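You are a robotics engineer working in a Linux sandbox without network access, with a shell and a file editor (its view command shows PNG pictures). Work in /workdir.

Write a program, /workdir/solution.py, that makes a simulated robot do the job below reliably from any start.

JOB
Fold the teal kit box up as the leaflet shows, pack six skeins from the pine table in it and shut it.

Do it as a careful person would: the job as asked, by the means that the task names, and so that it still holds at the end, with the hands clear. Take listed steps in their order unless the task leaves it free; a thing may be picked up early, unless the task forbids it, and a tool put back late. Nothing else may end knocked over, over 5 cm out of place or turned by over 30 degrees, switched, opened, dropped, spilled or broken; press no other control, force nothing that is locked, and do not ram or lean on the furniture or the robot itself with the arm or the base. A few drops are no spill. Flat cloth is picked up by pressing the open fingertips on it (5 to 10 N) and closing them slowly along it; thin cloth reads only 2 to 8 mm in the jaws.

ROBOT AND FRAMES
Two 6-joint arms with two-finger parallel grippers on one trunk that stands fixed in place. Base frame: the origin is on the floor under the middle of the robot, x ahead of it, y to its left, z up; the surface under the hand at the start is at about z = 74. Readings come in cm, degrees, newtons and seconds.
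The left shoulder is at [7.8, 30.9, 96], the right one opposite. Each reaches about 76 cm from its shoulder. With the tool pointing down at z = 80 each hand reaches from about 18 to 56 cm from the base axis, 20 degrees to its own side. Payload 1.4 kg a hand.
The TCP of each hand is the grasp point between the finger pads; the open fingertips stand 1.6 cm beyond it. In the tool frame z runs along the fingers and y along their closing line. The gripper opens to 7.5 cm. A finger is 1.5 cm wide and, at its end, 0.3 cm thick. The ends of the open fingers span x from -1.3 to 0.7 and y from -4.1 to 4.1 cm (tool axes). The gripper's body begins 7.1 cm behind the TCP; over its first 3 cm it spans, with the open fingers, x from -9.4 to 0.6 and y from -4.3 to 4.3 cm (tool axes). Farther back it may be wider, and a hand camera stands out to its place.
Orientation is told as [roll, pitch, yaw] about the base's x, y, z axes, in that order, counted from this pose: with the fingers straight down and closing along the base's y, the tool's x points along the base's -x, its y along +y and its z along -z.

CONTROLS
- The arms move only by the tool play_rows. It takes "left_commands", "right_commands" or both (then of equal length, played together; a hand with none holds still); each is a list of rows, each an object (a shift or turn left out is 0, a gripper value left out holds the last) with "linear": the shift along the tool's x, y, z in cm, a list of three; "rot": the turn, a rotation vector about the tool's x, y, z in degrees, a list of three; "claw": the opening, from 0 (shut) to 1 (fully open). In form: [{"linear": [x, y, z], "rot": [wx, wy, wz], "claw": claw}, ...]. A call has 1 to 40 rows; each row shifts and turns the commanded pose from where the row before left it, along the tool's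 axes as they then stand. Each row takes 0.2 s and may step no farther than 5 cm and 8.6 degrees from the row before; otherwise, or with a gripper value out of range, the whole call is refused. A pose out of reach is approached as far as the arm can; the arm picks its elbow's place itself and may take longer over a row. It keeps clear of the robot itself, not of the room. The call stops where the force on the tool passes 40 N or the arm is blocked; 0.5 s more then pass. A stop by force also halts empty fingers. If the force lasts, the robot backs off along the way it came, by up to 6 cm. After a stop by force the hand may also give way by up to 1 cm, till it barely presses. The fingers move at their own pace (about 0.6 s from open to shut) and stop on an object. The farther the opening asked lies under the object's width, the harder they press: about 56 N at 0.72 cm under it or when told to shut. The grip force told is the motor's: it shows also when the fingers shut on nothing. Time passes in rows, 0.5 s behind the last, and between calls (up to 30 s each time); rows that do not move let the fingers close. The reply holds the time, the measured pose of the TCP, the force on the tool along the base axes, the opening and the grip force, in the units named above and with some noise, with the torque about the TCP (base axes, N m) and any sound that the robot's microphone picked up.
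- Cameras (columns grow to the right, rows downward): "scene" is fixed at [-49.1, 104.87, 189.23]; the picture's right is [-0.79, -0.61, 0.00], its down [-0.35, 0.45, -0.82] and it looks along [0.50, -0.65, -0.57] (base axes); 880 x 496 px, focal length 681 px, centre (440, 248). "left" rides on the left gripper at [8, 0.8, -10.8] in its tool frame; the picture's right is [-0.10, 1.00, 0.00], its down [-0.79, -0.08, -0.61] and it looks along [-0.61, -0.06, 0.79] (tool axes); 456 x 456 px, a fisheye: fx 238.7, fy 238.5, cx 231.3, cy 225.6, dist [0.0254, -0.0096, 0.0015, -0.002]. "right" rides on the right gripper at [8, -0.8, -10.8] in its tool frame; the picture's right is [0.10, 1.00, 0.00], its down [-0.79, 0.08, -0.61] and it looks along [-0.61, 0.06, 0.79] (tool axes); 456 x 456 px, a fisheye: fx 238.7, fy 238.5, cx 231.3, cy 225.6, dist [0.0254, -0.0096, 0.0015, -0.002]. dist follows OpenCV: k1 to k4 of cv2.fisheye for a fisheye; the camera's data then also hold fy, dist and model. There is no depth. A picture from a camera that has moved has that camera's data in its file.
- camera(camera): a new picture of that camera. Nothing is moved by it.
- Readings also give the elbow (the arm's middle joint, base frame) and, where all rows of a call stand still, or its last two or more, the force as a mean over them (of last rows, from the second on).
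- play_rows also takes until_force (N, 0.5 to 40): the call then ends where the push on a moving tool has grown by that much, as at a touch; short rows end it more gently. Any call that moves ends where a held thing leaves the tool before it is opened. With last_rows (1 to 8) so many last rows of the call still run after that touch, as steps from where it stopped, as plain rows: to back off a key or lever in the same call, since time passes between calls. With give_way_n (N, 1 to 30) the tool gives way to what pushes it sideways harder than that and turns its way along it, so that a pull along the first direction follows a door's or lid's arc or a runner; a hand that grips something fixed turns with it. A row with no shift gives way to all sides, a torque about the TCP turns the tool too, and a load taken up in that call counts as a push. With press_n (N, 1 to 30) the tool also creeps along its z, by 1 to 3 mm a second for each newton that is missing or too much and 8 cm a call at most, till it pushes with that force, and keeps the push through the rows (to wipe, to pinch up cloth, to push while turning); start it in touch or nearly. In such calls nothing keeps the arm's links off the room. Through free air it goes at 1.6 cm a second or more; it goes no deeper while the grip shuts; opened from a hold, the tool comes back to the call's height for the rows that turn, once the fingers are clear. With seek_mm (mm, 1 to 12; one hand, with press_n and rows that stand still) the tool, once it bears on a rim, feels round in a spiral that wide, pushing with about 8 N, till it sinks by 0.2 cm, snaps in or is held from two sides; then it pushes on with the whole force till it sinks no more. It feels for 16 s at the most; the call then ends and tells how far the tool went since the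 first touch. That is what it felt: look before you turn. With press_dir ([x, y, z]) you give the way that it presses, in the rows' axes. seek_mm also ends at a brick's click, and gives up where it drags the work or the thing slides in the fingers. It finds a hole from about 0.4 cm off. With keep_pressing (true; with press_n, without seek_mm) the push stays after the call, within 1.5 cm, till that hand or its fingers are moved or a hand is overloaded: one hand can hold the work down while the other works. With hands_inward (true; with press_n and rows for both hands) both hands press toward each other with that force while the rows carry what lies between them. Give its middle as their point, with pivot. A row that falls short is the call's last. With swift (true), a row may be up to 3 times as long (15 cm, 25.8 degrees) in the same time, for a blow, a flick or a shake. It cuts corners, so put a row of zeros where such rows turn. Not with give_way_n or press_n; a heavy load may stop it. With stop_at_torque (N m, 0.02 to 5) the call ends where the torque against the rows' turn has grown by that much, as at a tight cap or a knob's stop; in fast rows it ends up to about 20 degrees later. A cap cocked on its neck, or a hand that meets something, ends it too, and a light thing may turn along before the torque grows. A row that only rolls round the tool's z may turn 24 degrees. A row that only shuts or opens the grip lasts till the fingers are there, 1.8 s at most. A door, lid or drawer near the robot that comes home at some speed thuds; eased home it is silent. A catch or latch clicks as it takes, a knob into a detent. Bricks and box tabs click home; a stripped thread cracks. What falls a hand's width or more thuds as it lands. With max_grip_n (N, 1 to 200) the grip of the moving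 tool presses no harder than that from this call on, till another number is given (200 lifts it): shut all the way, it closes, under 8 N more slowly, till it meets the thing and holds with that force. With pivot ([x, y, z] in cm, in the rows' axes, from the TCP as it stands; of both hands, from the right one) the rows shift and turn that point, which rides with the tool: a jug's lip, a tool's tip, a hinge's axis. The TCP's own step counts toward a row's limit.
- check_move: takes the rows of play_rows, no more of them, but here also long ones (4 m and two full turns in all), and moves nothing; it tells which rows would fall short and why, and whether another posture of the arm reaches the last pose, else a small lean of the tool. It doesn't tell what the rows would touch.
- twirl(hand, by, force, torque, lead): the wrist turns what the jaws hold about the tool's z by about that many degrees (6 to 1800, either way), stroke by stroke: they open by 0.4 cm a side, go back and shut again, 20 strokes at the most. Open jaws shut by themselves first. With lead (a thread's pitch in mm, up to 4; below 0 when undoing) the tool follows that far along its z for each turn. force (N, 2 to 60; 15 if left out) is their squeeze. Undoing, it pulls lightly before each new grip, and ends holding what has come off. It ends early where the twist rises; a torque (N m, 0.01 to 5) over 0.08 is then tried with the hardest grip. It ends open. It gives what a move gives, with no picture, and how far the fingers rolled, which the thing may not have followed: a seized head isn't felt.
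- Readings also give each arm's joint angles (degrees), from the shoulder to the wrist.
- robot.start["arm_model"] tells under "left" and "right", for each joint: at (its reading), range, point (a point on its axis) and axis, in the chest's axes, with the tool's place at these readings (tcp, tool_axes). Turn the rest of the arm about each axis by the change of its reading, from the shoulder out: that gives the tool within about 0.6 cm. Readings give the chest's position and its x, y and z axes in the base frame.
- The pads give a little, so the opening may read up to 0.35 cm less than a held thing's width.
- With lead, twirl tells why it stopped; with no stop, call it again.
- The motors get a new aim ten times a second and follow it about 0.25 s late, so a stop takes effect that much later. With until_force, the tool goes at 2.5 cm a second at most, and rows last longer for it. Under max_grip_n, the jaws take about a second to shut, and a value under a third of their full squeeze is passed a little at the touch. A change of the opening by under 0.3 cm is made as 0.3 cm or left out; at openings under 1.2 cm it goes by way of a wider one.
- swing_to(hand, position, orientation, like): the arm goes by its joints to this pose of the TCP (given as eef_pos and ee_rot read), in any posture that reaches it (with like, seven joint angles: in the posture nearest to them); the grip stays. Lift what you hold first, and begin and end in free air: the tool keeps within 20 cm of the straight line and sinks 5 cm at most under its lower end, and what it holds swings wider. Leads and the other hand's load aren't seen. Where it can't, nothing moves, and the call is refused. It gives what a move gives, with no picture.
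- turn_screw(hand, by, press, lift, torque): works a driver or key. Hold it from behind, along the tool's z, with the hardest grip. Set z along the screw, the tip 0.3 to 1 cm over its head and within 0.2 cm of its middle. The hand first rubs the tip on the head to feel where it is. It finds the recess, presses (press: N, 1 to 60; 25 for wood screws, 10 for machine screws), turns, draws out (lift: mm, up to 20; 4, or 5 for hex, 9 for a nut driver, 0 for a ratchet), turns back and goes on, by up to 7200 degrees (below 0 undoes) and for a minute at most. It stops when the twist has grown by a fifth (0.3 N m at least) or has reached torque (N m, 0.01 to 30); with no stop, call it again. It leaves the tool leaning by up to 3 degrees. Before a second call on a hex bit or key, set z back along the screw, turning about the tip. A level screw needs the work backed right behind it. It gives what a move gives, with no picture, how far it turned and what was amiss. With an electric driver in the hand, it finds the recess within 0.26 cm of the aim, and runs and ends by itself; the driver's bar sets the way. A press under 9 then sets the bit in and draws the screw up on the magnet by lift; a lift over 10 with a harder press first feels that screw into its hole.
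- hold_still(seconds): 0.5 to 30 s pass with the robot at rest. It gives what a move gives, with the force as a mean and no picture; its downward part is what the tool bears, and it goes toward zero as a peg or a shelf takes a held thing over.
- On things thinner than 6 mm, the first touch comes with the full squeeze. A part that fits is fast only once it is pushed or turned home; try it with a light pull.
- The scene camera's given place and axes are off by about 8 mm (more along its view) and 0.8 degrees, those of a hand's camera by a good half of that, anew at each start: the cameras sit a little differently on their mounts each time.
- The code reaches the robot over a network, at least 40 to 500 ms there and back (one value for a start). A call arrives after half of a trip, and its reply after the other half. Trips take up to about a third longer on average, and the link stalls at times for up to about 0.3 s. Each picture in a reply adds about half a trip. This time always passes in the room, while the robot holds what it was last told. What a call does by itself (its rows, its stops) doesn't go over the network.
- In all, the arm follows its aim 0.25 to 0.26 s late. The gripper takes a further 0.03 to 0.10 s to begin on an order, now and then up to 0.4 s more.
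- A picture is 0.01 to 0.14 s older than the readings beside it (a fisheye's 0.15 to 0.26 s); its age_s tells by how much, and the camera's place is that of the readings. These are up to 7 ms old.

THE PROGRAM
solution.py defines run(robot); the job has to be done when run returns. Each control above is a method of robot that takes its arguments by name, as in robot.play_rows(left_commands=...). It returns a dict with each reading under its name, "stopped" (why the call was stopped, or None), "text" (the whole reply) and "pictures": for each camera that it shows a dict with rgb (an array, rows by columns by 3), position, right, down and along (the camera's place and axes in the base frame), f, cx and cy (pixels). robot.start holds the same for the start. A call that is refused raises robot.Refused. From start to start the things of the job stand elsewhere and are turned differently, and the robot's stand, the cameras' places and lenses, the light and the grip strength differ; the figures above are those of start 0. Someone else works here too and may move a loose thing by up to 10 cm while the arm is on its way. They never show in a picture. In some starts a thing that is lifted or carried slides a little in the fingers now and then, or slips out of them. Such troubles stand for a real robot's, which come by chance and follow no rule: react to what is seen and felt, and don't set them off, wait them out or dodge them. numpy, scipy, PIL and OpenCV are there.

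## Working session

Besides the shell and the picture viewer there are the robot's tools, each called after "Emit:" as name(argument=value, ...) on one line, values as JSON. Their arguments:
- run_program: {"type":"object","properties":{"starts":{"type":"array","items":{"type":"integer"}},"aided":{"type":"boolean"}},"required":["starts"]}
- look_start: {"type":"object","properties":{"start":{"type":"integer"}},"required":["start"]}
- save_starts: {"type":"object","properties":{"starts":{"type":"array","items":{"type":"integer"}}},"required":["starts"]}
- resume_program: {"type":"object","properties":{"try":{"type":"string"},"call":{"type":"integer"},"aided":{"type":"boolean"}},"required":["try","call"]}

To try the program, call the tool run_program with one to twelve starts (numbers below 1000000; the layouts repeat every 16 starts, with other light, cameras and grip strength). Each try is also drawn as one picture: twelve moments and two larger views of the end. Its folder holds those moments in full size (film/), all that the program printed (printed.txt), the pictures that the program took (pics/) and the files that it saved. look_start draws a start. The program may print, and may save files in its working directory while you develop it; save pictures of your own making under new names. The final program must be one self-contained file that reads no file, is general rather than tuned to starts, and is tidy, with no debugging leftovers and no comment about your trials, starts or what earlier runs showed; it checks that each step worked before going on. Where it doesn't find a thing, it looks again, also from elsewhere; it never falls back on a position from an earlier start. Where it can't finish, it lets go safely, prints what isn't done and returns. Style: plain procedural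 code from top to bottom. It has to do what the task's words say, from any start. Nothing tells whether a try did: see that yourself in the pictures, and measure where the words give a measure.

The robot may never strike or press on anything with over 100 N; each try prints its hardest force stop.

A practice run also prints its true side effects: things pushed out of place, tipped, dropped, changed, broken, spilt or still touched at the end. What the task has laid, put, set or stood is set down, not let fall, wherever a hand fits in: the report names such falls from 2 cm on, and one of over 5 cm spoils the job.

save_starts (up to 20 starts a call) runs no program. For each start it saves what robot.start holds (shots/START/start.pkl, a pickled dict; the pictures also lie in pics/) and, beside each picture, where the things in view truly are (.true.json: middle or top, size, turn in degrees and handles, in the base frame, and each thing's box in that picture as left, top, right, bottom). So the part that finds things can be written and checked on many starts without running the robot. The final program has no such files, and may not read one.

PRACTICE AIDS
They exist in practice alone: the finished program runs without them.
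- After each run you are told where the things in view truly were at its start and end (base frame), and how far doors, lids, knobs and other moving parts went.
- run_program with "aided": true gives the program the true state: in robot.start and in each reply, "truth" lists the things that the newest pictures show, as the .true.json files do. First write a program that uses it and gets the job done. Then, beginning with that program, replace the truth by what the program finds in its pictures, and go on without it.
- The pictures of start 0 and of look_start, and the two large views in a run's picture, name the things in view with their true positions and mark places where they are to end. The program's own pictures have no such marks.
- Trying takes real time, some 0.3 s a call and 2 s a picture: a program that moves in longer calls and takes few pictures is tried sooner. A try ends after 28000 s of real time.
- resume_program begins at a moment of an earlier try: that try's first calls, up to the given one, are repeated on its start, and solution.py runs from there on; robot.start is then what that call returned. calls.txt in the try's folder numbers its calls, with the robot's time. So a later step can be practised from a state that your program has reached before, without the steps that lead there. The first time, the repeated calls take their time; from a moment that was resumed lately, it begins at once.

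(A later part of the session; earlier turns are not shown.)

```bash
cd /workdir; cat src/a_geometry.py src/b_card.py src/d_motion.py
```

```text
"""Fold the teal kit box as its leaflet shows, pack six skeins in it and shut it.

Lengths are in cm, angles in degrees and forces in N. A hand is named by its side s: 1 is the left one, -1 the right one.
Box axes: the origin is on the table under the middle of the floor panel, x runs toward the lid and y to the left.
"""
from types import SimpleNamespace

import cv2
import numpy as np
from scipy.ndimage import binary_fill_holes, distance_transform_edt, label, map_coordinates
from scipy.optimize import least_squares, linear_sum_assignment
from scipy.spatial import KDTree
from scipy.spatial.transform import Rotation

TABLE = 74.0
HAND = {1: 'left', -1: 'right'}
X, Y, Z = np.eye(3)

S = SimpleNamespace()   # what the program knows of the robot and of the box; begin() fills it


class GiveUp(Exception):
    """The job can't go on; the text tells why."""


class Mishap(Exception):
    """A step has gone wrong in a way that another try may mend."""


# ------------------------------------------------------------------ frames

def sind(a):
    return np.sin(np.radians(a))


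def cosd(a):
    return np.cos(np.radians(a))


def unit(v):
    return v / np.maximum(np.linalg.norm(v, axis=-1, keepdims=True), 1e-9)


def rot(vector):
    """The matrix of a rotation vector."""
    return cv2.Rodrigues(np.radians(np.array(vector, float)))[0]


def rotvec(R):
    return Rotation.from_matrix(R).as_rotvec(degrees=True)


def frame(R=np.eye(3), p=(0, 0, 0)):
    T = np.eye(4)
    T[:3, :3], T[:3, 3] = R, p
    return T


def nudge(v):
    """The frame of a shift v[:3] and a turn v[3:]."""
    return frame(rot(v[3:6]), v[:3])


def hinge(vector, point):
    """The frame of a turn about a point."""
    R = rot(vector)
    return frame(R, point - R @ point)


def on_table(x, y, heading=0.):
    return frame(rot(Z * heading), [x, y, TABLE])


def heading_of(T):
    return np.degrees(np.arctan2(T[1, 0], T[0, 0]))


def inv(T):
    return frame(T[:3, :3].T, -T[:3, :3].T @ T[:3, 3])


def apply(T, points):
    return np.asarray(points, float) @ T[:3, :3].T + T[:3, 3]


def blend(A, B, share):
    turn = rotvec(A[:3, :3].T @ B[:3, :3])
    return frame(A[:3, :3] @ rot(turn * share), A[:3, 3] + (B[:3, 3] - A[:3, 3]) * share)


# ------------------------------------------------------------------ arms

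DOWN = np.diag([-1., 1., -1.])
TIP = frame(p=[0, 0, 1.6])          # from the TCP to the point between the fingertips
JOINTS = [0, 1, 3, 4, 5, 6]         # the readings that are real joints
STRAIGHTEST = 30                    # the elbow is kept bent, for near full stretch the arm is unsteady


def arm_model(start, s):
    model = start['arm_model'][HAND[s]]
    chest = frame(np.array(start['chest axes']).T, start['chest position'])
    tool = frame(Rotation.from_matrix(np.array(model['tool_axes']).T).as_matrix(), model['tcp'])
    limits = np.array(model['range'], float)[JOINTS]
    limits[2, 0] = STRAIGHTEST
    return SimpleNamespace(at=np.array(model['at'])[JOINTS], range=limits, tool=chest @ tool,
                           point=apply(chest, np.array(model['point'])[JOINTS]),
                           axis=unit(np.array(model['axis'])[JOINTS] @ chest[:3, :3].T))


def chain(s, q):
    """The pose of the TCP at these joint angles, and a point on each joint's axis, and the axes."""
    arm, T, points, axes = S.arm[s], np.eye(4), [], []
    for axis, point, angle in zip(arm.axis, arm.point, q - arm.at):
        points.append(apply(T, point))
        axes.append(T[:3, :3] @ axis)
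        T = T @ hinge(axis * angle, point)
    return T @ arm.tool, np.array(points), np.array(axes)


def joints_for(s, goal):
    """The joint angles for a pose of the TCP, whatever the joints' ranges; the elbow is straight if it is too far."""
    def flat(v):
        return complex(v[2], v[0])

    T0, p, a = S.straight[s]
    wrist0 = np.array([p[4, 0], p[5, 1], p[5, 2]])
    wrist = apply(goal @ inv(T0), wrist0) - p[0]
    turn = np.degrees(np.arctan2(wrist[1], wrist[0]))
    pitch, yaw, roll = Rotation.from_matrix(rot(-Z * turn) @ goal[:3, :3] @ T0[:3, :3].T).as_euler('YZX', degrees=True)
    upper, fore = flat(p[2] - p[1]), flat(p[3] - p[2])
    span = complex(wrist[2], np.hypot(*wrist[:2])) - flat(p[1] - p[0]) - flat(wrist0 - p[3]) * np.exp(1j * np.radians(pitch))
    cosine = (abs(span) ** 2 - abs(upper) ** 2 - abs(fore) ** 2) / (2 * abs(upper) * abs(fore))
    bend = np.arccos(np.clip(cosine, -1, 1)) - np.angle(fore / upper)
    lean, bend = np.degrees([np.angle(span / (upper + fore * np.exp(1j * bend))), bend])
    return np.array([turn * a[0, 2], lean, 90 + bend, pitch - lean - bend, 90 + yaw * a[4, 2], roll * a[5, 0]])


def read_pose(reply, s):
    turn = Rotation.from_euler('xyz', reply[HAND[s] + '_ee_rot'], degrees=True).as_matrix()
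    return frame(turn @ DOWN, reply[HAND[s] + '_eef_pos'])


# ------------------------------------------------------------------ the card

CARD = 0.25


def panel_table():
    """For each panel: its parent, a point on its crease, the way from the crease into it, and its outline when flat."""
    def whole(*half):
        return list(half) + [(x, -y) for x, y in half[::-1]]

    table = {'floor': (None, None, None, whole((-6.9, 9.65), (6.9, 9.65))),
             'front': ('floor', (-6.9, 0), (-1, 0), whole((-11.6, 9.65), (-6.9, 9.65))),
             'rim': ('front', (-11.6, 0), (-1, 0), whole((-12.3, 9.35), (-11.6, 9.35))),
             'inner': ('rim', (-12.3, 0), (-1, 0), whole((-16.75, 3.65), (-17, 3.8), (-17, 6.8), (-16.75, 6.95), (-16.75, 9.2), (-12.3, 9.35))),
             'back': ('floor', (6.9, 0), (1, 0), whole((6.9, 9.65), (11.6, 9.65))),
             'lid': ('back', (11.6, 0), (1, 0), whole((11.6, 9.3), (24.4, 9.3))),
             'flap': ('lid', (24.4, 0), (1, 0), whole((24.4, 8.7), (28.2, 7.6)))}
    for s in HAND:
        for name, parent, at, way, outline in (
                ('side', 'floor', (0, 9.65), (0, 1), [(-6.55, 14.35), (6.55, 14.35), (6.55, 9.65), (-6.55, 9.65)]),
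                ('front ear', ('side', s), (-6.55, 0), (-1, 0), [(-12.4, 13.2), (-10.8, 14.2), (-6.55, 14.2), (-6.55, 9.95), (-12.4, 9.95)]),
                ('back ear', ('side', s), (6.55, 0), (1, 0), [(6.55, 14.2), (10.3, 14.2), (11.9, 13.2), (11.9, 9.95), (6.55, 9.95)]),
                ('wing', 'lid', (0, 9.3), (0, 1), [(12.3, 9.3), (12.3, 9.8), (13.6, 11.4), (16.4, 13.1), (22.3, 13.1), (23.8, 9.7), (23.8, 9.3)])):
            table[name, s] = (parent, (at[0], s * at[1]), (way[0], s * way[1]), [(x, s * y) for x, y in outline][::s])
    return table


PANELS = panel_table()
INDEX = {name: k for k, name in enumerate(PANELS)}


def cell(points):
    """Row and column of points of the flat blank in BLANK."""
    return tuple(np.clip(np.rint((np.moveaxis(np.asarray(points)[..., :2], -1, 0) + 32) * 20), 0, 1279).astype(int))


def draw_blank():
    """A map of the flat blank that holds each panel's index, and -1 off the card."""
    blank = np.full((1280, 1280), -1, np.int16)
    for name, panel in PANELS.items():
        cv2.fillPoly(blank, [np.column_stack(cell(panel[3])[::-1]).astype(np.int32)], INDEX[name])
    return blank


BLANK = draw_blank()


def sample_edges():
    """Points along the panels' outlines: their panel, place, outward normal, and whether the card is cut there."""
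    rows = []
    for name, panel in PANELS.items():
        outline = np.array(panel[3])
        for a, b in zip(outline, np.roll(outline, -1, 0)):
            length = np.linalg.norm(b - a)
            normal = np.array([a[1] - b[1], b[0] - a[0]]) / length
            count = int(length / .7) if length > 1 else 0
            rows += [[INDEX[name], *(a + (b - a) * (k + .7) / (count + .4)), 0, *normal, 0] for k in range(count)]
    rows = np.array(rows)
    return SimpleNamespace(panel=rows[:, 0].astype(int), point=rows[:, 1:4], normal=rows[:, 4:7],
                           cut=BLANK[cell(rows[:, 1:4] + .12 * rows[:, 4:7])] < 0)


def sample_faces():
    """Points spread over the panels."""
    grid = np.array([(x, y, CARD / 2) for x in np.arange(-16, 28, 1.35) for y in np.linspace(-13.4, 13.4, 19)])
    grid = grid[BLANK[cell(grid)] >= 0]
    return SimpleNamespace(panel=BLANK[cell(grid)], point=grid)


EDGES, FACES = sample_edges(), sample_faces()


def panel_frames(angles):
    """For each panel the frame that takes points of the flat blank to where they are with the creases at these angles."""
    frames = [np.eye(4)]
    for name, (parent, at, way, _) in list(PANELS.items())[1:]:
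        fold = hinge(np.array([way[1], -way[0], 0]) * angles.get(name, 0), np.array([*at, CARD / 2]))
        frames.append(frames[INDEX[parent]] @ fold)
    return np.array(frames)


def placed(frames, panels, points, shift=1):
    """Where points of the flat blank (or directions, with shift 0) are on the folded card."""
    return np.einsum('nij,nj->ni', frames[panels, :3, :3], points) + shift * frames[panels, :3, 3]


def carried_by(crease):
    """The indices of the panels that turn with a crease."""
    names = [crease]
    for name, panel in PANELS.items():
        if panel[0] in names:
            names.append(name)
    return [INDEX[name] for name in names]


def card_distance(frames, eye, targets, own=None):
    """How far from the eye the rays toward the targets meet the card, apart from each target's own panel."""
    starts = np.einsum('pji,pj->pi', frames[:, :3, :3], eye - frames[:, :3, 3])
    ways = np.einsum('pji,nj->npi', frames[:, :3, :3], unit(targets - eye))
    far = (CARD / 2 - starts[:, 2]) / (ways[..., 2] + 1e-9)
    panels = np.arange(len(frames))
    hit = (far > 0) & (BLANK[cell(starts + ways * far[..., None])] == panels)
    if own is not None:
        hit &= own[:, None] != panels
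    return np.where(hit, far, np.inf).min(1)

# ------------------------------------------------------------------ moving the hands

STIFF = np.array([80., 80, 80, 10, 10, 10])         # of the joints, in N m for each radian
DRAG = np.array([.2, .68, .42, .28, .32, .3])       # how far friction keeps a moving joint behind its command
PLAY = np.array([.16, .11, .05, .04, .08, .06])     # how far a link trails its motor
SAG = np.array([0, -.2, .17, -.13, 0, 0])           # what the arm's weight adds to the lag
OPEN = 7.5


def waypoint(s, R, point, gap=0., finger=0, push=(0, 0, 0), axes=None):
    """A goal for a hand, told for the left hand and mirrored for the right one, in box axes unless others are given.

    The tool is turned as R with its jaws gap apart. The fingertip on the side `finger` of the tool's y (0: the point between
    the tips) is at `point`, and is to press with the force `push` on what it meets there.
    """
    axes, mirror, side = S.box if axes is None else axes, np.array([1, s, 1]), s * finger * gap / 2
    pose = axes @ frame(R * np.outer(mirror, mirror), mirror * point) @ frame(p=-Y * side)
    return SimpleNamespace(pose=pose, gap=gap, side=side, push=axes[:3, :3] @ (mirror * push))


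def stance(head=0., lean=0., spin=0., tilt=0.):
    """The tool's turn: its fingers lean from straight down toward the heading `head`, spun about themselves and tilted along the pads."""
    return rot(Z * head) @ rot(-Y * lean) @ rot(Z * spin) @ DOWN @ rot(Y * tilt)


def between(a, b, share):
    return SimpleNamespace(pose=blend(a.pose, b.pose, share), gap=a.gap + (b.gap - a.gap) * share,
                           side=a.side + (b.side - a.side) * share, push=a.push + (b.push - a.push) * share)


def true_joints(s, reply=None, hand=None):
    hand = hand or S.hand[s]
    return joints_for(s, read_pose(reply or S.reply, s)) + hand.offset - PLAY * np.clip(hand.way, -1, 1)


def true_pose(s):
    return frame(p=S.hand[s].shift) @ chain(s, true_joints(s))[0]


def fingertip(s):
    """Where the fingertip that the hand's last waypoint named has got to, in the box axes of the left hand."""
    return apply(inv(S.box) @ true_pose(s) @ TIP, Y * S.hand[s].goal.side) * [1, s, 1]


def opening(s):
    return S.reply[HAND[s] + '_opening']


def joints_at(s, pose):
    """The true joint angles for a pose of the fingertips; at the end of a joint's range, their place counts before their turn."""
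    def miss(q):
        D = inv(goal) @ chain(s, q)[0] @ TIP
        return np.r_[D[:3, 3], rotvec(D[:3, :3]) / 50]

    goal = frame(p=-S.hand[s].shift) @ pose
    low, high = (S.arm[s].range + [1.5, -1.5]).T + S.hand[s].offset
    free = joints_for(s, goal @ inv(TIP))
    within = np.clip(free, low + .01, high - .01)
    return free if np.all(free == within) else least_squares(miss, within, bounds=(low, high), xtol=1e-4, max_nfev=12).x


def command_for(s, goal):
    """The pose to command for a waypoint, with allowance for the arm's errors, its friction and its give under the push."""
    hand, q = S.hand[s], joints_at(s, goal.pose)
    hand.way = np.clip(hand.way + 3 * (q - hand.joints) / DRAG, np.minimum(hand.way, -1), np.maximum(hand.way, 1))
    hand.joints = q
    _, points, axes = chain(s, q)
    torque = np.cross(axes, apply(goal.pose, Y * goal.side) - hand.shift - points) @ goal.push / 100
    motor = q - hand.offset + SAG + DRAG * hand.way + PLAY * np.clip(hand.way, -1, 1) + np.degrees(torque / STIFF)
    return chain(s, np.clip(motor, *(S.arm[s].range + [.5, -.5]).T))[0]


def start_afresh(s):
    """Go on from where the hand is measured to be."""
    hand = S.hand[s]
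    hand.sent, hand.joints = read_pose(S.reply, s), true_joints(s)
    hand.goal = SimpleNamespace(pose=true_pose(s) @ TIP, gap=hand.goal.gap, side=0., push=np.zeros(3))


def call(control, **arguments):
    S.reply = getattr(S.robot, control)(**arguments)
    S.clicks += S.reply['text'].count('click')
    return S.reply


def play(paths, carrying=False):
    """Run the hands through their lists of waypoints, which are equally long, with a row or more for each."""
    while min(map(len, paths.values())):
        rows, reached, before = {s: [] for s in paths}, [], {s: S.hand[s].goal for s in HAND}
        for k, goals in enumerate(zip(*paths.values())):
            if len(reached) > 34:
                break
            commands = {s: command_for(s, goal) for s, goal in zip(paths, goals)}
            steps = {s: inv(S.hand[s].sent) @ commands[s] for s in paths}
            count = 1 + int(max(max(np.linalg.norm(rotvec(D[:3, :3])) / 8.4, np.linalg.norm(D[:3, 3]) / 4.8) for D in steps.values()))
            for s, goal in zip(paths, goals):
                for n in range(count):
                    D = inv(blend(np.eye(4), steps[s], n / count)) @ blend(np.eye(4), steps[s], (n + 1) / count)
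                    rows[s].append({'linear': D[:3, 3].tolist(), 'rot': rotvec(D[:3, :3]).tolist(), 'claw': min(goal.gap / OPEN, 1.)})
                S.hand[s].sent, S.hand[s].goal = commands[s], goal
            reached += [k + 1] * count
        reply = call('play_rows', **{HAND[s] + '_commands': rows[s] for s in paths})
        stop, done = reply['stopped'] or '', reached[-1]
        for s in HAND:
            if stop or HAND[s] + ' hand out of reach' in reply['text']:
                start_afresh(s)
        if 'held thing' in stop and not carrying:
            # Card that the jaws only brush counts as a held thing, so both hands take up their ways again.
            done = reached[int(stop.split('row ')[1].split()[0]) - 1] - 1
            paths = {s: paths.get(s) or [before[s]] * max(map(len, paths.values())) for s in HAND}
        elif stop or 'hand out of reach' in reply['text']:
            raise Mishap(stop or 'a hand fell short')
        paths = {s: path[done:] for s, path in paths.items()}


def move(routes, speed=15., carrying=False):
    """Move hands in straight lines through equally many waypoints, at up to `speed` cm a second."""
    paths, last = {s: [] for s in routes}, [S.hand[s].goal for s in routes]
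    for goals in zip(*routes.values()):
        count = 1 + int(max(max(np.linalg.norm(a.pose[:3, 3] - b.pose[:3, 3]) / (.2 * speed), abs(a.gap - b.gap) / 2.5,
                                np.linalg.norm(rotvec(a.pose[:3, :3].T @ b.pose[:3, :3])) / min(7.5, .8 * speed),
                                np.linalg.norm(a.push - b.push) / 5) for a, b in zip(last, goals)))
        for s, a, b in zip(routes, last, goals):
            paths[s] += [between(a, b, (n + 1) / count) for n in range(count)]
        last = goals
    play(paths, carrying)


def go(s, *goals, speed=15., carrying=False):
    move({s: goals}, speed, carrying)


def travel(s, goal, speed=25., carrying=False):
    """Move through free air in a straight line, turning the wrist the way round that its joints allow."""
    start = S.hand[s].goal
    first, last = joints_at(s, start.pose), joints_at(s, goal.pose)
    route = [between(start, goal, share) for share in (1 / 3, 2 / 3)]
    for k, step in enumerate(route):
        step.pose[:3, :3] = chain(s, first + (last - first) * (k + 1) / 3)[0][:3, :3]
    go(s, *route, goal, goal, speed=speed, carrying=carrying)


def settle(s, tolerance=.15):
    """Bring a free hand closer to its waypoint than friction has left it."""
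    hand = S.hand[s]
    for _ in range(3):
        if np.linalg.norm((true_pose(s) @ TIP - hand.goal.pose)[:3, 3]) < tolerance:
            return
        miss = hand.joints - true_joints(s)
        give = joints_for(s, hand.sent) - joints_for(s, read_pose(S.reply, s)) - SAG
        hand.way = np.where(np.abs(miss) > .08, np.sign(miss) * np.clip(np.sign(miss) * give / DRAG, 1, 3), hand.way)
        play({s: [hand.goal]})


def grip(s, gap=0., force=200):
    """Set the jaws and wait for them; they press with `force` at the most."""
    goal = S.hand[s].goal
    S.hand[s].goal = SimpleNamespace(**{**vars(goal), 'gap': gap})
    if call('play_rows', **{HAND[s] + '_commands': [{'claw': gap / OPEN}]}, max_grip_n=force)['stopped']:
        goals = {side: [S.hand[side].goal] for side in HAND}
        for side in HAND:
            start_afresh(side)
        move(goals)


def wait(seconds):
    call('hold_still', seconds=seconds)


def rise(s, height, gap=None):
    """Stop pressing and go straight up till the fingertips are this high over the table."""
    goal = S.hand[s].goal
    lift = Z * max(0, TABLE + height - goal.pose[2, 3])
    go(s, *[SimpleNamespace(pose=frame(p=way) @ goal.pose, gap=goal.gap if gap is None else gap, side=0., push=np.zeros(3))
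            for way in (0 * lift, lift)])


MIDDLE = on_table(39, 0)


def home(s):
    travel(s, waypoint(s, stance(-90, 0, 60), [-7, 27, 19], OPEN, axes=MIDDLE))
    sent = S.hand[s].sent       # rows are steps, and one that fell a little short isn't told; this sets the command outright
    call('swing_to', hand=HAND[s], position=sent[:3, 3].tolist(),
         orientation=Rotation.from_matrix(sent[:3, :3] @ DOWN).as_euler('xyz', degrees=True).tolist())
```

```bash
cd /workdir; cat src/c_vision.py src/e_seeing.py
```

```text
# ------------------------------------------------------------------ pictures

def make_view(picture):
    """A picture with what the searches need of it: how teal it is, and where it shows card, wood, skeins or other things."""
    rgb = cv2.GaussianBlur(picture['rgb'].astype(np.float32), (0, 0), .6)
    red, green, blue = np.moveaxis(rgb, -1, 0)
    level = rgb.mean(-1) + 12
    teal = (green + blue) / 2 - red
    card = (green - red > .27 * level) & (blue - green < .45 * teal + 4) & (blue > red - 2)
    wood = (red - blue > .4 * level) & (green - blue > .35 * (red - blue)) & (red > .95 * green)
    wool = red - green > .75 * level
    core = binary_fill_holes(wool) & ~wool & wood
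    wood &= ~core & (level > .42 * np.median(level[wood]))
    other = cv2.morphologyEx((~card & ~wood).astype(np.uint8), cv2.MORPH_OPEN, cv2.getStructuringElement(cv2.MORPH_ELLIPSE, (11, 11)))
    axes = np.array([picture['right'], picture['down'], picture['along']]).T
    return SimpleNamespace(teal=teal, level=level, card=card, wood=wood, other=cv2.dilate(other, np.ones((3, 3))) > 0,
                           red=wool | core, core=core, pink=(red - green > .6 * level) & (blue - green > .08 * level),
                           pose=frame(Rotation.from_matrix(axes).as_matrix(), picture['position']), dist=picture['dist'],
                           focal=np.array([picture['f'], picture['fy']]), centre=np.array([picture['cx'], picture['cy']]))


def distortion(view, angle):
    return 1 + sum(k * angle ** (2 * n + 2) for n, k in enumerate(view.dist))


def pixels(view, camera, points):
    """Where a camera with this frame shows the points."""
    p = apply(inv(camera), points)
    off = np.hypot(p[..., 0], p[..., 1]) + 1e-9
    angle = np.minimum(np.arctan2(off, p[..., 2]), 1.5)
    return p[..., :2] * (angle * distortion(view, angle) / off)[..., None] * view.focal + view.centre


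def rays(view, camera, uv):
    xy = (uv - view.centre) / view.focal
    angle = bent = np.linalg.norm(xy, axis=-1) + 1e-9
    for _ in range(5):
        angle = bent / distortion(view, angle)
    return np.concatenate([xy * (np.sin(angle) / bent)[..., None], np.cos(angle)[..., None]], -1) @ camera[:3, :3].T


def lookup(image, uv, order=0, outside=0):
    return map_coordinates(image, [uv[..., 1], uv[..., 0]], order=order, cval=outside)


def expected_edges(view, camera, angles, panels=None):
    """The points where a camera (in box axes) should see a teal face end, with their pixels and the way out in the picture."""
    pick = slice(None) if panels is None else np.isin(EDGES.panel, panels)
    panel, point, cut = EDGES.panel[pick], EDGES.point[pick].copy(), EDGES.cut[pick]
    frames, eye = panel_frames(angles), camera[:3, 3]
    out, up = placed(frames, panel, EDGES.normal[pick], 0), frames[panel, :3, 2]
    top = np.sum((eye - placed(frames, panel, point)) * up, 1) > CARD / 2
    point[:, 2] = CARD * top
    place = placed(frames, panel, point)
    far = np.linalg.norm(place - eye, axis=1)
    across = unit(np.cross(np.cross(out, up), place - eye))
    across *= np.sign(np.sum(across * out, 1))[:, None]
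    cut_width = np.maximum(np.sum(across * up, 1) * np.where(top, -CARD, CARD), 0)
    pixel = far / view.focal[0]
    hidden = card_distance(frames, eye, place - .1 * out, panel) < far - .3
    backed = np.isfinite(card_distance(frames, eye, place + across * (cut_width + 2.5 * pixel)[:, None], panel))
    uv = pixels(view, camera, place)
    along = unit(pixels(view, camera, place + .05 * np.cross(out, up)) - uv)
    way = np.column_stack([along[:, 1], -along[:, 0]])
    way *= np.sign(np.sum((pixels(view, camera, place + .05 * across) - uv) * way, 1))[:, None]
    use = ~hidden & (~backed | cut & (cut_width > .7 * pixel)) & np.all((uv > 4) & (uv < len(view.teal) - 5), 1)
    return SimpleNamespace(panel=panel[use], point=point[use], uv=uv[use], way=way[use], backed=backed[use])


def find_edges(view, edges, span):
    """How far out from each expected point the teal ends, within span pixels, and how clearly (0 for not at all, up to 1)."""
    steps = np.arange(-span - 3, span + 3.1, .5)
    uv = edges.uv[:, None] + edges.way[:, None] * steps[:, None]
    teal = lookup(view.teal, uv, 1)
    fall = teal[:, 4:-8] - teal[:, 8:-4]
    clear = fall / np.maximum(teal[:, 1:-11], 12) * lookup(view.card, uv[:, 1:-11])
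    clear *= ~lookup(view.other, uv[:, 12:], outside=1) & (edges.backed[:, None] | ~lookup(view.card, uv[:, 12:]))
    peak = np.pad((fall[:, 1:-1] >= fall[:, :-2]) & (fall[:, 1:-1] > fall[:, 2:]), ((0, 0), (1, 1)))
    clear = np.clip(clear * peak / np.where(edges.backed, .5, .9)[:, None], 0, 1)
    best = np.argmax(clear / (1 + (steps[6:-6] / span) ** 2), 1)
    rows = np.arange(len(best))
    before, at, after = (fall[rows, np.clip(best + k, 0, fall.shape[1] - 1)] for k in (-1, 0, 1))
    return steps[best + 6] + .25 * (before - after) / np.minimum(before - 2 * at + after, -1e-6), clear[rows, best]


def face_pixels(view, camera, angles):
    return pixels(view, camera, placed(panel_frames(angles), FACES.panel, FACES.point))


def fit_card(view, camera, angles, doubt, spans, free=(), panels=None):
    """Fit the card to a picture.

    camera is the first guess of the camera in box axes, angles that of the creases, of which the free ones may change.
    doubt tells how far off the guess may be: the box by a shift and a turn, then the camera by a shift and a turn.
    """
    prior = np.r_[doubt[0], doubt[0], doubt[1], [doubt[2]] * 3, [doubt[3]] * 3, [10.] * len(free)]

    def unpack(v):
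        box = frame(rot(Z * v[2]), [v[0], v[1], 0])
        return box, inv(box) @ camera @ nudge(v[3:9]), {**angles, **{n: angles.get(n, 0) + d for n, d in zip(free, v[9:])}}

    def offsets(v):
        _, eye, creases = unpack(v)
        uv = pixels(view, eye, placed(panel_frames(creases), edges.panel, edges.point))
        return np.sum((uv - edges.uv) * edges.way, 1)

    v = np.zeros(len(prior))
    for span in spans:
        edges = expected_edges(view, *unpack(v)[1:], panels)
        found, clear = find_edges(view, edges, span)
        slopes = np.column_stack([offsets(v + step) * 100 for step in np.eye(len(v)) / 100])
        weight, change = (clear > .35) * clear * np.where(edges.backed, .4, 1) / max(1, span / 4) ** 2, np.zeros(len(v))
        for width in span * np.array([1, .6, .4, .3, .25]):
            share = weight / (1 + ((found - slopes @ change) / width) ** 2) ** 2
            firmness = slopes.T @ (slopes * share[:, None]) + np.diag(prior ** -2.)
            change = np.linalg.solve(firmness, slopes.T @ (share * found) - v / prior ** 2)
        v = v + change
    box, eye, creases = unpack(v)
    matched = (clear > .35) & (np.abs(found - slopes @ change) < 1.2)
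    seen = ~lookup(view.other, edges.uv + 3 * edges.way) & ~lookup(view.other, edges.uv - 3 * edges.way)
    spread = np.sqrt(np.diag(np.linalg.inv(firmness)))
    faces = face_pixels(view, eye, creases)[slice(None) if panels is None else np.isin(FACES.panel, panels)]
    return SimpleNamespace(box=box, camera=eye, angles=creases, matched=matched.sum(), share=(matched & seen).sum() / max(seen.sum(), 1),
                           astray=lookup(view.wood, faces).sum() / max(lookup(view.card, faces).sum(), 1),
                           spread=spread[:3], unsure=dict(zip(free, spread[9:])))


def search_box(view, camera, angles, shift, turn):
    """The move of the box along the table, within these bounds, that best puts card on teal and its surroundings on wood."""
    frames, eye = panel_frames(angles), camera[:3, 3]
    inside = placed(frames, FACES.panel, FACES.point)[::2]
    grid = np.array([(x, y, 0) for x in np.arange(-24, 36, 2.) for y in np.arange(-22, 23, 2.)])
    clear = np.isinf(card_distance(frames, eye, grid))
    near = np.linalg.norm(grid[:, None, :2] - inside[:, :2], axis=2).min(1) < 5
    points, signs = np.r_[inside, grid[clear & near]], np.r_[np.ones(len(inside)), -np.ones(np.sum(clear & near))]
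    evidence = view.card.astype(np.float32) - view.wood
    best = np.zeros(3)
    for reach, step, swing, stride in ((shift, 1.5, turn, 6), (1.5, .5, 6, 2)):
        shifts = best[:2] + np.mgrid[-reach:reach + .01:step, -reach:reach + .01:step].reshape(2, -1).T
        tries = []
        for angle in best[2] + np.arange(-swing, swing + 1, stride):
            moved = (points @ rot(Z * angle).T)[None] + np.pad(shifts, ((0, 0), (0, 1)))[:, None]
            scores = lookup(evidence, pixels(view, camera, moved)) @ signs
            tries.append((scores.max(), *shifts[scores.argmax()], angle))
        best = np.array(max(tries)[1:])
    return frame(rot(Z * best[2]), [best[0], best[1], 0])


def agreement(view, camera, angles):
    """How well the card, with the creases at these angles, agrees with a picture: by its edges, and by not covering wood."""
    edges = expected_edges(view, camera, angles)
    seen = ~lookup(view.other, edges.uv)
    return np.sum((find_edges(view, edges, 2)[1] - .3)[seen]) - lookup(view.wood, face_pixels(view, camera, angles)).sum()


MAP_STEP = .25
MAP = np.moveaxis(np.mgrid[10:90:MAP_STEP, -60:50:MAP_STEP, TABLE:TABLE + 1], 0, -1)[:, :, 0]
SKEIN_RADIUS, SKEIN_HEIGHT = 2.4, 2.7


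def on_map(image, points):
    """The values of a map of the table at these points."""
    return lookup(image, (np.asarray(points)[..., 1::-1] - MAP[0, 0, 1::-1]) / MAP_STEP, 1)


def skeins_in(view, camera, floor=0.):
    """The middles of the skeins that a picture shows whole, if they lie at this height over the table."""
    uv = pixels(view, camera, MAP + Z * (floor + SKEIN_HEIGHT / 2))
    wool = (lookup(view.red.astype(np.float32), uv, 1) > .5).astype(np.uint8)
    for outline in cv2.findContours(wool, cv2.RETR_EXTERNAL, cv2.CHAIN_APPROX_SIMPLE)[0]:
        single = cv2.minEnclosingCircle(outline)[1] * MAP_STEP < 1.8 * SKEIN_RADIUS
        cv2.fillPoly(wool, [cv2.convexHull(outline) if single else outline], 1)
    pink, depth, found = lookup(view.pink, uv), distance_transform_edt(wool) * MAP_STEP, []
    while depth.max() > .85 * SKEIN_RADIUS:
        radius = depth.max()
        off = np.linalg.norm(MAP - MAP[np.unravel_index(depth.argmax(), depth.shape)], axis=-1)
        core = np.maximum(depth - radius + .5, 0) * (off < SKEIN_RADIUS)
        if radius < 1.35 * SKEIN_RADIUS and pink[off < SKEIN_RADIUS].mean() > .35:
            found.append(np.tensordot(core, MAP, 2) / core.sum())
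        depth[off < 1.5 * SKEIN_RADIUS] = 0
    return found


def cores_in(view):
    """The pixels of the yellow cores in the skeins' tops."""
    _, _, stats, middles = cv2.connectedComponentsWithStats(np.uint8(view.core))
    return middles[1:][stats[1:, cv2.CC_STAT_AREA] > 40]
# ------------------------------------------------------------------ looking

CALIBRATION_VIEWS = [((-1, 6, 20), (-90, 6, 0)), ((5, -3, 18), (-90, 40, 0)), ((9, 2, 16), (-90, 15, -30)), ((-4, 4, 16), (0, 0, -135)),
                     ((2, 0, 10), (-125, 25, 98)), ((0, 3, 14), (-90, 38, 90)), ((0, 12, 16), (-90, 8, 90))]
TOUCH_HEIGHT = .14      # where fingertips are read that press lightly on the card
SKEIN_VIEWS = [((-4, 23, 19), (0, 0, 0)), ((11, 17, 17), (-15, 12, 0)), ((-7, 20, 17), (0, -10, 35)), ((6, 6, 18), (-30, 15, 0))]


def photo(s):
    return S.robot.camera(camera=HAND[s])['pictures'][HAND[s]]


def picture(s):
    """A new picture from a hand that has come to rest, and the true frame of its camera."""
    for _ in range(4):
        view = make_view(photo(s))
        if np.linalg.norm((read_pose(S.reply, s) @ S.lens[s] - view.pose)[:3, 3]) < .15:
            break
        wait(.5)
    return view, true_pose(s) @ S.hand[s].mount @ S.lens[s]


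def sound(fit):
    return fit.matched >= 25 and fit.share > .5 and fit.astray < .05 and fit.spread[:2].max() < .35


def find_box(view, camera, angles, doubt, spans, panels=None):
    """Fit the box to a picture, near where it was or else anywhere around; None if it isn't found."""
    for wide in (False, True):
        box = S.box @ search_box(view, inv(S.box) @ camera, angles, 18, 48) if wide else S.box
        fit = fit_card(view, inv(box) @ camera, angles, doubt, spans, panels=panels)
        if sound(fit):
            fit.box = box @ fit.box
            return fit
    return None


def fit_hands(sights, touches):
    """Set the errors of both arms and the box's place from sights of the flat blank and touches on it; gives the worst misfit."""
    def misses(v):
        rows = []
        for s, error in zip(HAND, v[3:].reshape(2, 15)):
            def pose(q):
                return frame(p=error[6:9]) @ chain(s, q + error[:6])[0]

            for sight in sights[s]:
                E = inv(pose(sight.joints) @ nudge(error[9:])) @ on_table(*v[:3]) @ sight.camera @ inv(S.lens[s])
                rows.append(np.r_[E[:3, 3] / .1, rotvec(E[:3, :3]) / .22])
            rows += [[((pose(joints) @ TIP)[2, 3] - TABLE - TOUCH_HEIGHT) / .05] for joints in touches[s]]
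            ahead = np.array([0, 15, 100, 65, 90, 0])
            rows += [error[:6] / [.6, .6, .8, 2.5, 2, 3], error[9:] / [.4, .4, .4, .25, .25, .25],
                     np.r_[(pose(ahead) - chain(s, ahead)[0])[:3, 3] / .4, error[6:9] / 2]]
        return np.concatenate(rows)

    best = least_squares(misses, np.r_[S.box[:2, 3], heading_of(S.box), np.zeros(30)], max_nfev=8)
    S.box = on_table(*best.x[:3])
    for s, error in zip(HAND, best.x[3:].reshape(2, 15)):
        S.hand[s].offset, S.hand[s].shift, S.hand[s].mount = error[:6], error[6:9], nudge(error[9:])
        start_afresh(s)
    return np.abs(best.fun).max() * .1


def map_table(sights):
    """Set S.room: how far each point of MAP is from the table's edges and from what stands on it, skeins apart."""
    votes = np.zeros(MAP.shape[:2])
    for sight in sights:
        bare = cv2.morphologyEx(np.uint8(sight.view.wood | sight.view.red), cv2.MORPH_CLOSE, np.ones((5, 5)))
        votes += lookup(bare, pixels(sight.view, S.box @ sight.camera, MAP))
    blank = cv2.dilate(np.uint8(BLANK[cell(apply(inv(S.box), MAP))] >= 0), np.ones((7, 7)))
    free = cv2.morphologyEx(blank | (votes >= np.maximum(1, .35 * cv2.dilate(votes, np.ones((13, 13))))), cv2.MORPH_OPEN, np.ones((9, 9)))
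    parts = label(free)[0]
    S.room = distance_transform_edt(binary_fill_holes(parts == np.bincount(parts[free > 0]).argmax())) * MAP_STEP


def touch_floor(s):
    """Set the shut fingertips lightly on the flat blank; gives the joint angles that are read there."""
    def at(z, down=0.):
        return waypoint(s, stance(-90, 8, 90), [-3, 6, z], push=-down * Z)

    travel(s, at(9))
    go(s, at(2), at(.2), at(-.2, 3.5), speed=6)
    joints = true_joints(s) - S.hand[s].offset
    rise(s, 9)
    home(s)
    return joints


def calibrate():
    """Look at the flat blank from several sides and touch it, to learn where it lies and how far off the arms' readings are."""
    for _ in range(3):
        sights = {s: [] for s in HAND}
        for s in HAND:
            for point, turn in CALIBRATION_VIEWS:
                travel(s, waypoint(s, stance(*turn), point, OPEN, axes=MIDDLE))
                view, camera = picture(s)
                fit = find_box(view, camera, {}, (.01, .01, 2, 4), (30, 20, 12, 8, 5, 3, 2.5, 2.5))
                if fit:
                    S.box = fit.box
                    sights[s].append(SimpleNamespace(view=view, camera=fit.camera, joints=true_joints(s) - S.hand[s].offset))
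            home(s)
        if min(map(len, sights.values())) >= 5 and fit_hands(sights, {s: [] for s in HAND}) < .8:
            fit_hands(sights, {s: [touch_floor(s)] for s in HAND})
            return map_table(sights[1] + sights[-1])
    raise GiveUp('the flat box was not found')


def make_out(view, camera, angles, free):
    """Fit the box's place and the free creases to a picture, beginning with these angles; None if that doesn't work."""
    loose = [k for crease in free for k in carried_by(crease)]
    base = find_box(view, camera, angles, (1.5, 4, .1, .2), (14, 9, 6, 4, 2.5), [k for k in INDEX.values() if k not in loose])
    if not base:
        return None
    eye = inv(base.box) @ camera
    for crease in free:
        guess, tries = angles.get(crease, 0), np.arange(-51, 130, 3.)
        angles[crease] = tries[np.argmax([agreement(view, eye, {**angles, crease: a}) - abs(a - guess) / 60 for a in tries])]
    fit = fit_card(view, eye, angles, (.3, 1, .1, .2), (4, 3, 2.5), free)
    fit.box = base.box @ fit.box
    return fit if sound(fit) else None


def look(s, free=(), states=({},), unsure=3):
    """Bring the box's place and the free creases up to date from a hand's picture; tells whether that worked.

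    states are the ways in which the box may be folded by now; the one that agrees best with the picture is taken.
    """
    view, camera = picture(s)
    fits = [make_out(view, camera, {**S.angles, **state}, sorted(free, key=INDEX.get)) for state in states]
    fit = max(filter(None, fits), key=lambda fit: agreement(view, fit.camera, fit.angles), default=None)
    if not fit or max(fit.unsure.values(), default=0) > unsure:
        return False
    S.box, S.angles = fit.box, fit.angles
    return True


BOX_VIEWS = [((0, 8, 18), (-90, 6, 0)), ((-4, 10, 18), (-90, 5, 55)), ((4, 10, 17), (-90, 12, -25)), ((-6, 2, 17), (0, 0, 0))]


def inspect(s, free=(), states=({},)):
    """Look at the box from above with one hand, from one place after another if need be; the other hand has to be away."""
    card = np.concatenate([placed(panel_frames({**S.angles, **state}), EDGES.panel, EDGES.point) for state in states])
    higher = max(0, card[card[:, 0] < 12, 2].max() - 13)
    for unsure in (3, 10):
        for point, turn in BOX_VIEWS:
            axes = on_table(np.clip(S.box[0, 3], 34, 42), np.clip(S.box[1, 3], -6, 8))
            travel(s, waypoint(s, stance(*turn), point + Z * higher, OPEN, axes=axes))
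            if look(s, free, states, unsure):
                return
    raise GiveUp('the box could not be made out')


def in_box(point):
    """Whether a point in box axes is over the box's floor."""
    return np.all(np.abs(point[:2]) < [6.9, 9.65])


def loose_skeins(view, camera):
    """The skeins in a picture that lie on the pine table."""
    return [p for p in skeins_in(view, camera)
            if on_map(S.room, [p])[0] > .5 and np.linalg.norm(p - camera[:3, 3]) < 55 and not in_box(apply(inv(S.box), p))]


def find_skeins(count):
    """The places of the skeins on the pine table, the nearest to the robot first; it looks on till it has seen `count`."""
    found = []
    for point, turn in SKEIN_VIEWS * 2:
        for s in HAND:
            travel(s, waypoint(s, stance(*turn), point, OPEN, axes=MIDDLE))
            found += [p for p in loose_skeins(*picture(s)) if all(np.linalg.norm(p - known) > 3.5 for known in found)]
            home(s)
        if len(found) >= count:
            break
    return sorted(found, key=lambda p: p[0])


def packed_skeins(s):
    """Look into the box from two places; gives the middle of each skein's underside, in box axes."""
    inspect(s)
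    eyes, tops = [], []
    for y in (6, -3):
        travel(s, waypoint(s, stance(), [4.5, y, 16], OPEN))
        view, camera = picture(s)
        eye = inv(S.box) @ camera
        ways = rays(view, eye, cores_in(view))
        eyes.append(eye[:3, 3])
        tops.append(eye[:3, 3] + ways * (CARD + SKEIN_HEIGHT - eye[2, 3]) / ways[:, 2:])
    home(s)
    found = []
    for first in tops[0]:
        second = min(tops[1], key=lambda p: np.linalg.norm(p - first), default=first)
        shares = np.linalg.lstsq(np.column_stack([first - eyes[0], eyes[1] - second]), eyes[1] - eyes[0], rcond=None)[0]
        found.append(eyes[0] + shares[0] * (first - eyes[0]) if np.linalg.norm(first - second) < 2 else first)
    return [top - Z * SKEIN_HEIGHT for top in found if in_box(top)]
```

```bash
cd /workdir; cat src/f_space.py src/g_walls.py
```

```text
# ------------------------------------------------------------------ trying and trying again

def back_off():
    """Let go gently, take the hands straight up and then aside."""
    for s in HAND:
        start_afresh(s)
        rise(s, 0, min(OPEN, opening(s) + 1.2))
    for s in sorted(HAND, key=lambda s: -S.hand[s].goal.pose[2, 3]):
        rise(s, 17)
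        home(s)


def let_go(s, height=10, gap=None):
    rise(s, height, gap)
    home(s)


def work(what, action, check, tries=3):
    """Do a step till its check, which looks at the outcome, finds it done."""
    for _ in range(tries):
        try:
            action()
        except Mishap:
            back_off()
        if check():
            return
    raise GiveUp(what)


# ------------------------------------------------------------------ skeins

SKEIN_GRIP = 14


def over_skein(s, place, height, gap, lean=None, turn=0.):
    """The waypoint that has the jaws round a skein at `place` if height is 0; a hand that leans far also turns outward."""
    lean = lean_at(s, place) if lean is None else lean
    out, far = (place - S.arm[s].point[0]) * [1, s, 0], np.clip((lean - 20) / 12, 0, 1)
    R = rot(Z * (turn + np.degrees(np.arctan2(out[1], out[0])) * far))
    return waypoint(s, R @ stance(0, lean), place * [1, s, 1] + R @ [.35 - .5 * far * height, 0, 1.3 + height], gap, axes=np.eye(4))


def lean_at(s, place):
    """Near the robot the hand stands upright, to keep its camera off the robot's body; far out it leans as much as it must."""
    lean = np.clip(2.5 * (place[0] - 27), -6, 20)
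    while lean < 48 and joints_for(s, over_skein(s, place, 0, 0, lean).pose @ inv(TIP))[2] < STRAIGHTEST + 14:
        lean += 2
    return lean


def best_grasp(s, place, others):
    """The gap, lean and turn with which the fingers best keep clear of the card and of the other skeins."""
    def drawback(grasp):
        pose = over_skein(s, place, 0, *grasp).pose
        fingers = apply(pose, [(x, side * y, -up) for up in np.arange(0, 6, .5) for x in np.linspace(.7, -.7 - .9 * up, 6)
                               for y in np.linspace(SKEIN_RADIUS, grasp[0] / 2 + .3 + .28 * up, 4) for side in (1, -1)])
        clear = [np.maximum(np.linalg.norm((fingers - p)[:, :2], axis=1) - SKEIN_RADIUS, fingers[:, 2] - p[2] - SKEIN_HEIGHT).min() for p in others]
        clear.append(card.query(fingers)[0].min() - .3)
        q = joints_for(s, pose @ inv(TIP)) - S.hand[s].offset
        return max(0, .6 - min(clear)) + .002 * abs(grasp[2]) + .1 * (OPEN - grasp[0]) + .05 * np.abs(q - np.clip(q, *S.arm[s].range.T)).sum()

    frames, lean = panel_frames(S.angles), lean_at(s, place)
    card = KDTree(apply(S.box, np.concatenate([placed(frames, part.panel, part.point) for part in (EDGES, FACES)])))
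    return min([(gap, lean * cosd(turn), turn) for gap in (OPEN, 6.6, 5.8) for turn in range(-90, 91, 15)], key=drawback)


def grasp_skein(s, place, others):
    """Grasp a skein and lift it over the others; gives the hand's lean."""
    gap, lean, turn = best_grasp(s, place, others)
    travel(s, over_skein(s, place, 7, gap, lean, turn))
    go(s, over_skein(s, place, 3, gap, lean, turn), speed=8)
    settle(s, .3)
    go(s, over_skein(s, place, 0, gap, lean, turn), speed=8)
    grip(s, 0, SKEIN_GRIP)
    if opening(s) < 2:
        raise Mishap('no skein in the jaws')
    go(s, over_skein(s, place, 3.3, 0, lean, turn), speed=10, carrying=True)
    return lean


def take_skein(s, place):
    """Look from close by at the skein that was seen at this place on the table, and pick it up."""
    travel(s, over_skein(s, place, 7, OPEN))
    seen = sorted(loose_skeins(*picture(s)), key=lambda p: np.linalg.norm(p - place))
    if not seen or np.linalg.norm(seen[0] - place) > 2.5:
        raise Mishap('the skein is not where it was')
    return grasp_skein(s, seen[0], seen[1:] + [p for p in S.skeins if np.linalg.norm(p - place) > 3])


def release_skein(s, gap):
    if opening(s) < 2:
        raise Mishap('the skein has slipped')
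    grip(s, gap)
    rise(s, 9)


# ------------------------------------------------------------------ making room

def working_place():
    """A place straight before the robot where the blank is clear of other things and leaves a strip of table on its left."""
    def drawback(y):
        box = on_table(40, y)
        around = on_map(S.room, apply(box, EDGES.point[EDGES.point[:, 0] > 0])).min()
        strip = on_map(S.room, apply(box, [(x, 24, 0) for x in range(-10, 9, 2)])).min()
        return 3 * max(0, 3 - around) + max(0, 3.2 - strip) + .03 * abs(y)

    return on_table(40, min(np.arange(-5, 7.1, .5), key=drawback))


def first_side():
    """The side wall that is handier to fold where the blank lies."""
    return min(HAND, key=lambda s: abs(apply(S.box, Y * 15 * s)[0] - 38) + 2 * s)


def hindrance(points, goal):
    """By how much skeins at these points would be in the way of the blank as it goes to its goal, or of the hands there."""
    swept = np.concatenate([apply(blend(S.box, goal, share), EDGES.point[::2]) for share in np.linspace(0, 1, 6)])
    clear = np.linalg.norm(points[:, None, :2] - swept[:, :2], axis=2).min(1)
    x, y, _ = apply(inv(goal), points).T
    lanes = np.interp(x, [-16, -10, 6, 12], [21, 23, 23, 20]) - np.abs(y)
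    x, y, _ = apply(inv(S.box), points).T
    first_lane = np.minimum(np.interp(x, [-8, -4, 6, 11], [0, 22.5, 22.5, 0]) - np.abs(y), y * first_side())
    return sum(np.maximum(0, v) for v in (3.6 - clear, lanes, first_lane, 18.5 - np.abs(points[:, 1])))


def parking_spot(s, others, goal):
    """The best free spot on a hand's side for a skein."""
    spots = np.array([(x, s * y, TABLE) for x in np.arange(25, 56, .5) for y in np.arange(16, 38, .5)])
    spacing = np.linalg.norm(spots[:, None] - np.array(others), axis=2).min(1)
    cost = (hindrance(spots, goal) + np.maximum(0, .6 - np.minimum(.6, (np.abs(apply(inv(goal), spots)[:, 1]) - 23)))
            + 3 * np.maximum(0, 3.2 - on_map(S.room, spots)) + np.maximum(0, 2.5 - on_map(S.room, spots + 6 * X))
            + 3 * np.maximum(0, 6.6 - spacing) + .02 * np.abs(spots[:, 0] - 30) + .01 * np.abs(spots[:, 1]))
    return spots[cost.argmin()]


def make_room(goal):
    """Set aside the skeins that are in the way or hard to reach, the nearest first."""
    def troublesome(place):
        return hindrance(place[None], goal)[0] > .6 or place[0] > 57

    def side_of(place):
        return 1 if apply(inv(S.box), place)[1] > 0 else -1

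    def clear():
        for k, place in enumerate(S.skeins):
            if troublesome(place):
                s = side_of(place)
                take_skein(s, place)
                S.skeins[k] = parking_spot(s, S.skeins[:k] + S.skeins[k + 1:], goal)
                go(s, over_skein(s, S.skeins[k], 3.6, 0), carrying=True)
                go(s, over_skein(s, S.skeins[k], -.05, 0), speed=6, carrying=True)
                release_skein(s, OPEN)
                home(s)

    def check():
        S.skeins = find_skeins(6)
        return not any(map(troublesome, S.skeins))

    if not check():
        work('the skeins could not be set aside', clear, check, 6)


def apart(a, b, shift, turn):
    """Whether two places of the box differ by more than this shift or this turn."""
    return np.linalg.norm((a - b)[:2, 3]) > shift or abs(heading_of(inv(a) @ b)) > turn


def confirm_place(s):
    """Look from where a hand hovers; a box that is no longer where the step was planned for ends the try."""
    planned = S.box
    if look(s) and apart(S.box, planned, 1.3, 4):
        raise Mishap('the box has been moved')
    S.box = planned


def folded(s, crease, rest, least, *also):
    """Look whether a crease, which should rest at the angle `rest`, is beyond `least`; `also` are creases that may have moved."""
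    inspect(s, (crease, *also), ({crease: rest}, {}))
    home(s)
    return S.angles[crease] > least


def bring(s, slide, goal):
    """Slide the box till it is seen to be at its goal."""
    def check():
        inspect(s)
        home(s)
        return not apart(S.box, goal, 1.2, 3)

    if apart(S.box, goal, 1.2, 3):
        work('the box could not be slid into place', slide, check)


def shift_box(s, goal):
    """Take the box by an upright side wall and slide it to its goal."""
    def at_wall(height, gap, box=None):
        return waypoint(s, stance(0, 10), [1, 9.7, height], gap, axes=box)

    def slide():
        travel(s, at_wall(10, 5))
        confirm_place(s)
        go(s, at_wall(2.4, 5), speed=10)
        go(s, at_wall(2.4, .8), speed=5)
        grip(s, 0, 25)
        go(s, at_wall(2.4, 0, goal), speed=6)
        S.box = goal
        let_go(s, 10, 3)

    bring(s, slide, goal)


# ------------------------------------------------------------------ sides and ears

def hold_floor(s, x, y, force, turn=(-90, 30, 90)):
    """Hold the box down with shut fingertips on its floor; gives the waypoint of that."""
    def at(z, down=0.):
        return waypoint(s, stance(*turn), [x, y, z], push=-down * Z)

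    travel(s, at(11))
    confirm_place(s)
    go(s, at(4), at(1.2))
    go(s, at(-.1, 2), speed=2.5)
    go(s, at(-.1, force))
    return S.hand[s].goal


def bend_side(s):
    """Lift a side wall by its edge, get a finger under it and bend it over till it will spring back upright."""
    def tip(y, z, lean=40, push=(0, 0)):
        return waypoint(s, stance(-90, lean, 90), [0, y, z], OPEN, 1, (0, *push))

    def on_wall(angle, radius, inward, onward):
        return tip(9.65 + radius * cosd(angle), radius * sind(angle) - .3, 40,
                   (-inward * cosd(angle) - onward * sind(angle), onward * cosd(angle) - inward * sind(angle)))

    def lift(*steps):
        """The pad rubs the wall's edge up, while the other hand keeps the blank from sliding."""
        move({s: [tip(9.35 + 4.7 * cosd(angle), 4.7 * sind(angle) - .42, 8, (-inward, up)) for angle, inward, up in steps],
              -s: [SimpleNamespace(**{**vars(hold), 'push': hold.push + .55 * inward * s * S.box[:3, 1]}) for _, inward, _ in steps]}, speed=4)

    def pry():
        """A try that slips off still leaves the edge a little raised, which gives the next one more hold."""
        for _ in range(4):
            go(s, tip(15.5, 1.5, 8))
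            go(s, tip(15.2, -.3, 8, (0, -1)), speed=4)
            lift((0, 2, -1), (0, 10, -1))
            lift((2, 10, 1), (5, 10, 2.5), (10, 10, 3), (15, 10, 3.5), (22, 10, 3), (30, 9, 2.5), (38, 8, 2), (45, 7, 2))
            if fingertip(s)[1] > 9.3:
                wait(2)
                return lift((30, 3, 1), (20, 0, 0))
            lift((60, 0, 4))
            go(s, tip(15.5, 4.5, 8))
        raise Mishap('the side wall slips off the finger')

    now = S.angles.get(('side', s), 0)
    hold = hold_floor(-s, 0, 4, 22)
    if now < 15:
        travel(s, tip(15.5, 9, 8))
        confirm_place(s)
        pry()
        go(s, tip(15.5, 1.2, 20))
    elif now < 30:
        travel(s, tip(15.5, 9))
    if now < 30:
        go(s, tip(15.5, .6))
        go(s, tip(13.6, .6), on_wall(20, 3.9, 1, 3), on_wall(35, 3.8, 1, 4), on_wall(50, 3.7, 1, 4), speed=6)
        now = 65
    else:
        travel(s, tip(12.5 + 4.7 * cosd(now), 10))
        go(s, tip(12 + 4.7 * cosd(now), 3.7 * sind(now) - .3))
    go(s, *[on_wall(angle, 3.7, 0, 4) for angle in np.linspace(now, 132, 6)], on_wall(140, 3.7, 0, 8), speed=8)
    force = 8
    while fingertip(s)[2] > 1.35 and force < 20:
        force += np.clip(5 * (fingertip(s)[2] - 1.3), .8, 3)
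        go(s, on_wall(153, 3.7, 0, force), speed=5)
    wait(7)
    go(s, *[on_wall(angle, 3.7, 0, 0) for angle in (140, 120, 70)], tip(13, 9, 20), speed=10)
    let_go(-s)


def fold_side(s):
    work(f'the {HAND[s]} side is not up', lambda: bend_side(s), lambda: folded(s, ('side', s), 91, 84, ('front ear', s), ('back ear', s)), 4)


def at_ear(s, end, angle, gap=0., height=2.5, radius=3.2, finger=0, off=0.):
    """The waypoint with the jaws across an ear, the front one if `end` is -1 and the back one if it is 1."""
    along = np.array([end * cosd(angle), -sind(angle), 0])
    point = [end * 6.55, 9.75, height] + radius * along + off * np.array([end * sind(angle), cosd(angle), 0])
    return waypoint(s, stance(spin=angle - 180 if end < 0 else -angle), point, gap, finger)


def twist_ear(s, end, first):
    """Pinch an ear, turn it in beyond its place and ease it back."""
    go(s, at_ear(s, end, first, .6), speed=5)
    grip(s)
    go(s, *[at_ear(s, end, angle) for angle in np.linspace(first, 151, 11)], speed=8)
    wait(6)
    go(s, *[at_ear(s, end, angle) for angle in np.linspace(151, 89, 5)], speed=8)
    rise(s, 9, 3)


def bend_front_ear(s):
    """The wrist can't turn all the way with the ear, so one finger first sweeps it part of the way."""
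    def outside(angle, gap, height=2.5, off=1.7):
        point = [-6.55 - 4 * cosd(angle) - off * sind(angle), 9.75 - 4 * sind(angle) + off * cosd(angle), height]
        return waypoint(s, stance(spin=-140), point, gap, -1)

    now = S.angles.get(('front ear', s), 0)
    hold_floor(-s, 4.5, 4, 15)
    if now < 30:
        travel(s, outside(now, OPEN, 9))
        go(s, outside(now, OPEN))
        go(s, outside(now / 2, 5, off=.3), outside(20, 3, off=.2), speed=5)
    else:
        now = max(now, 40)
        travel(s, at_ear(s, -1, now, 4, 9))
        go(s, at_ear(s, -1, now, 4))
    twist_ear(s, -1, max(now, 40))
    let_go(-s)


def fold_ear(s, name, bend):
    work(f'the {HAND[s]} {name} is not folded in', lambda: bend(s), lambda: folded(s, (name, s), 89, 85.5))
    S.angles.update({(name, s): 89, ('side', s): 89.5})
```

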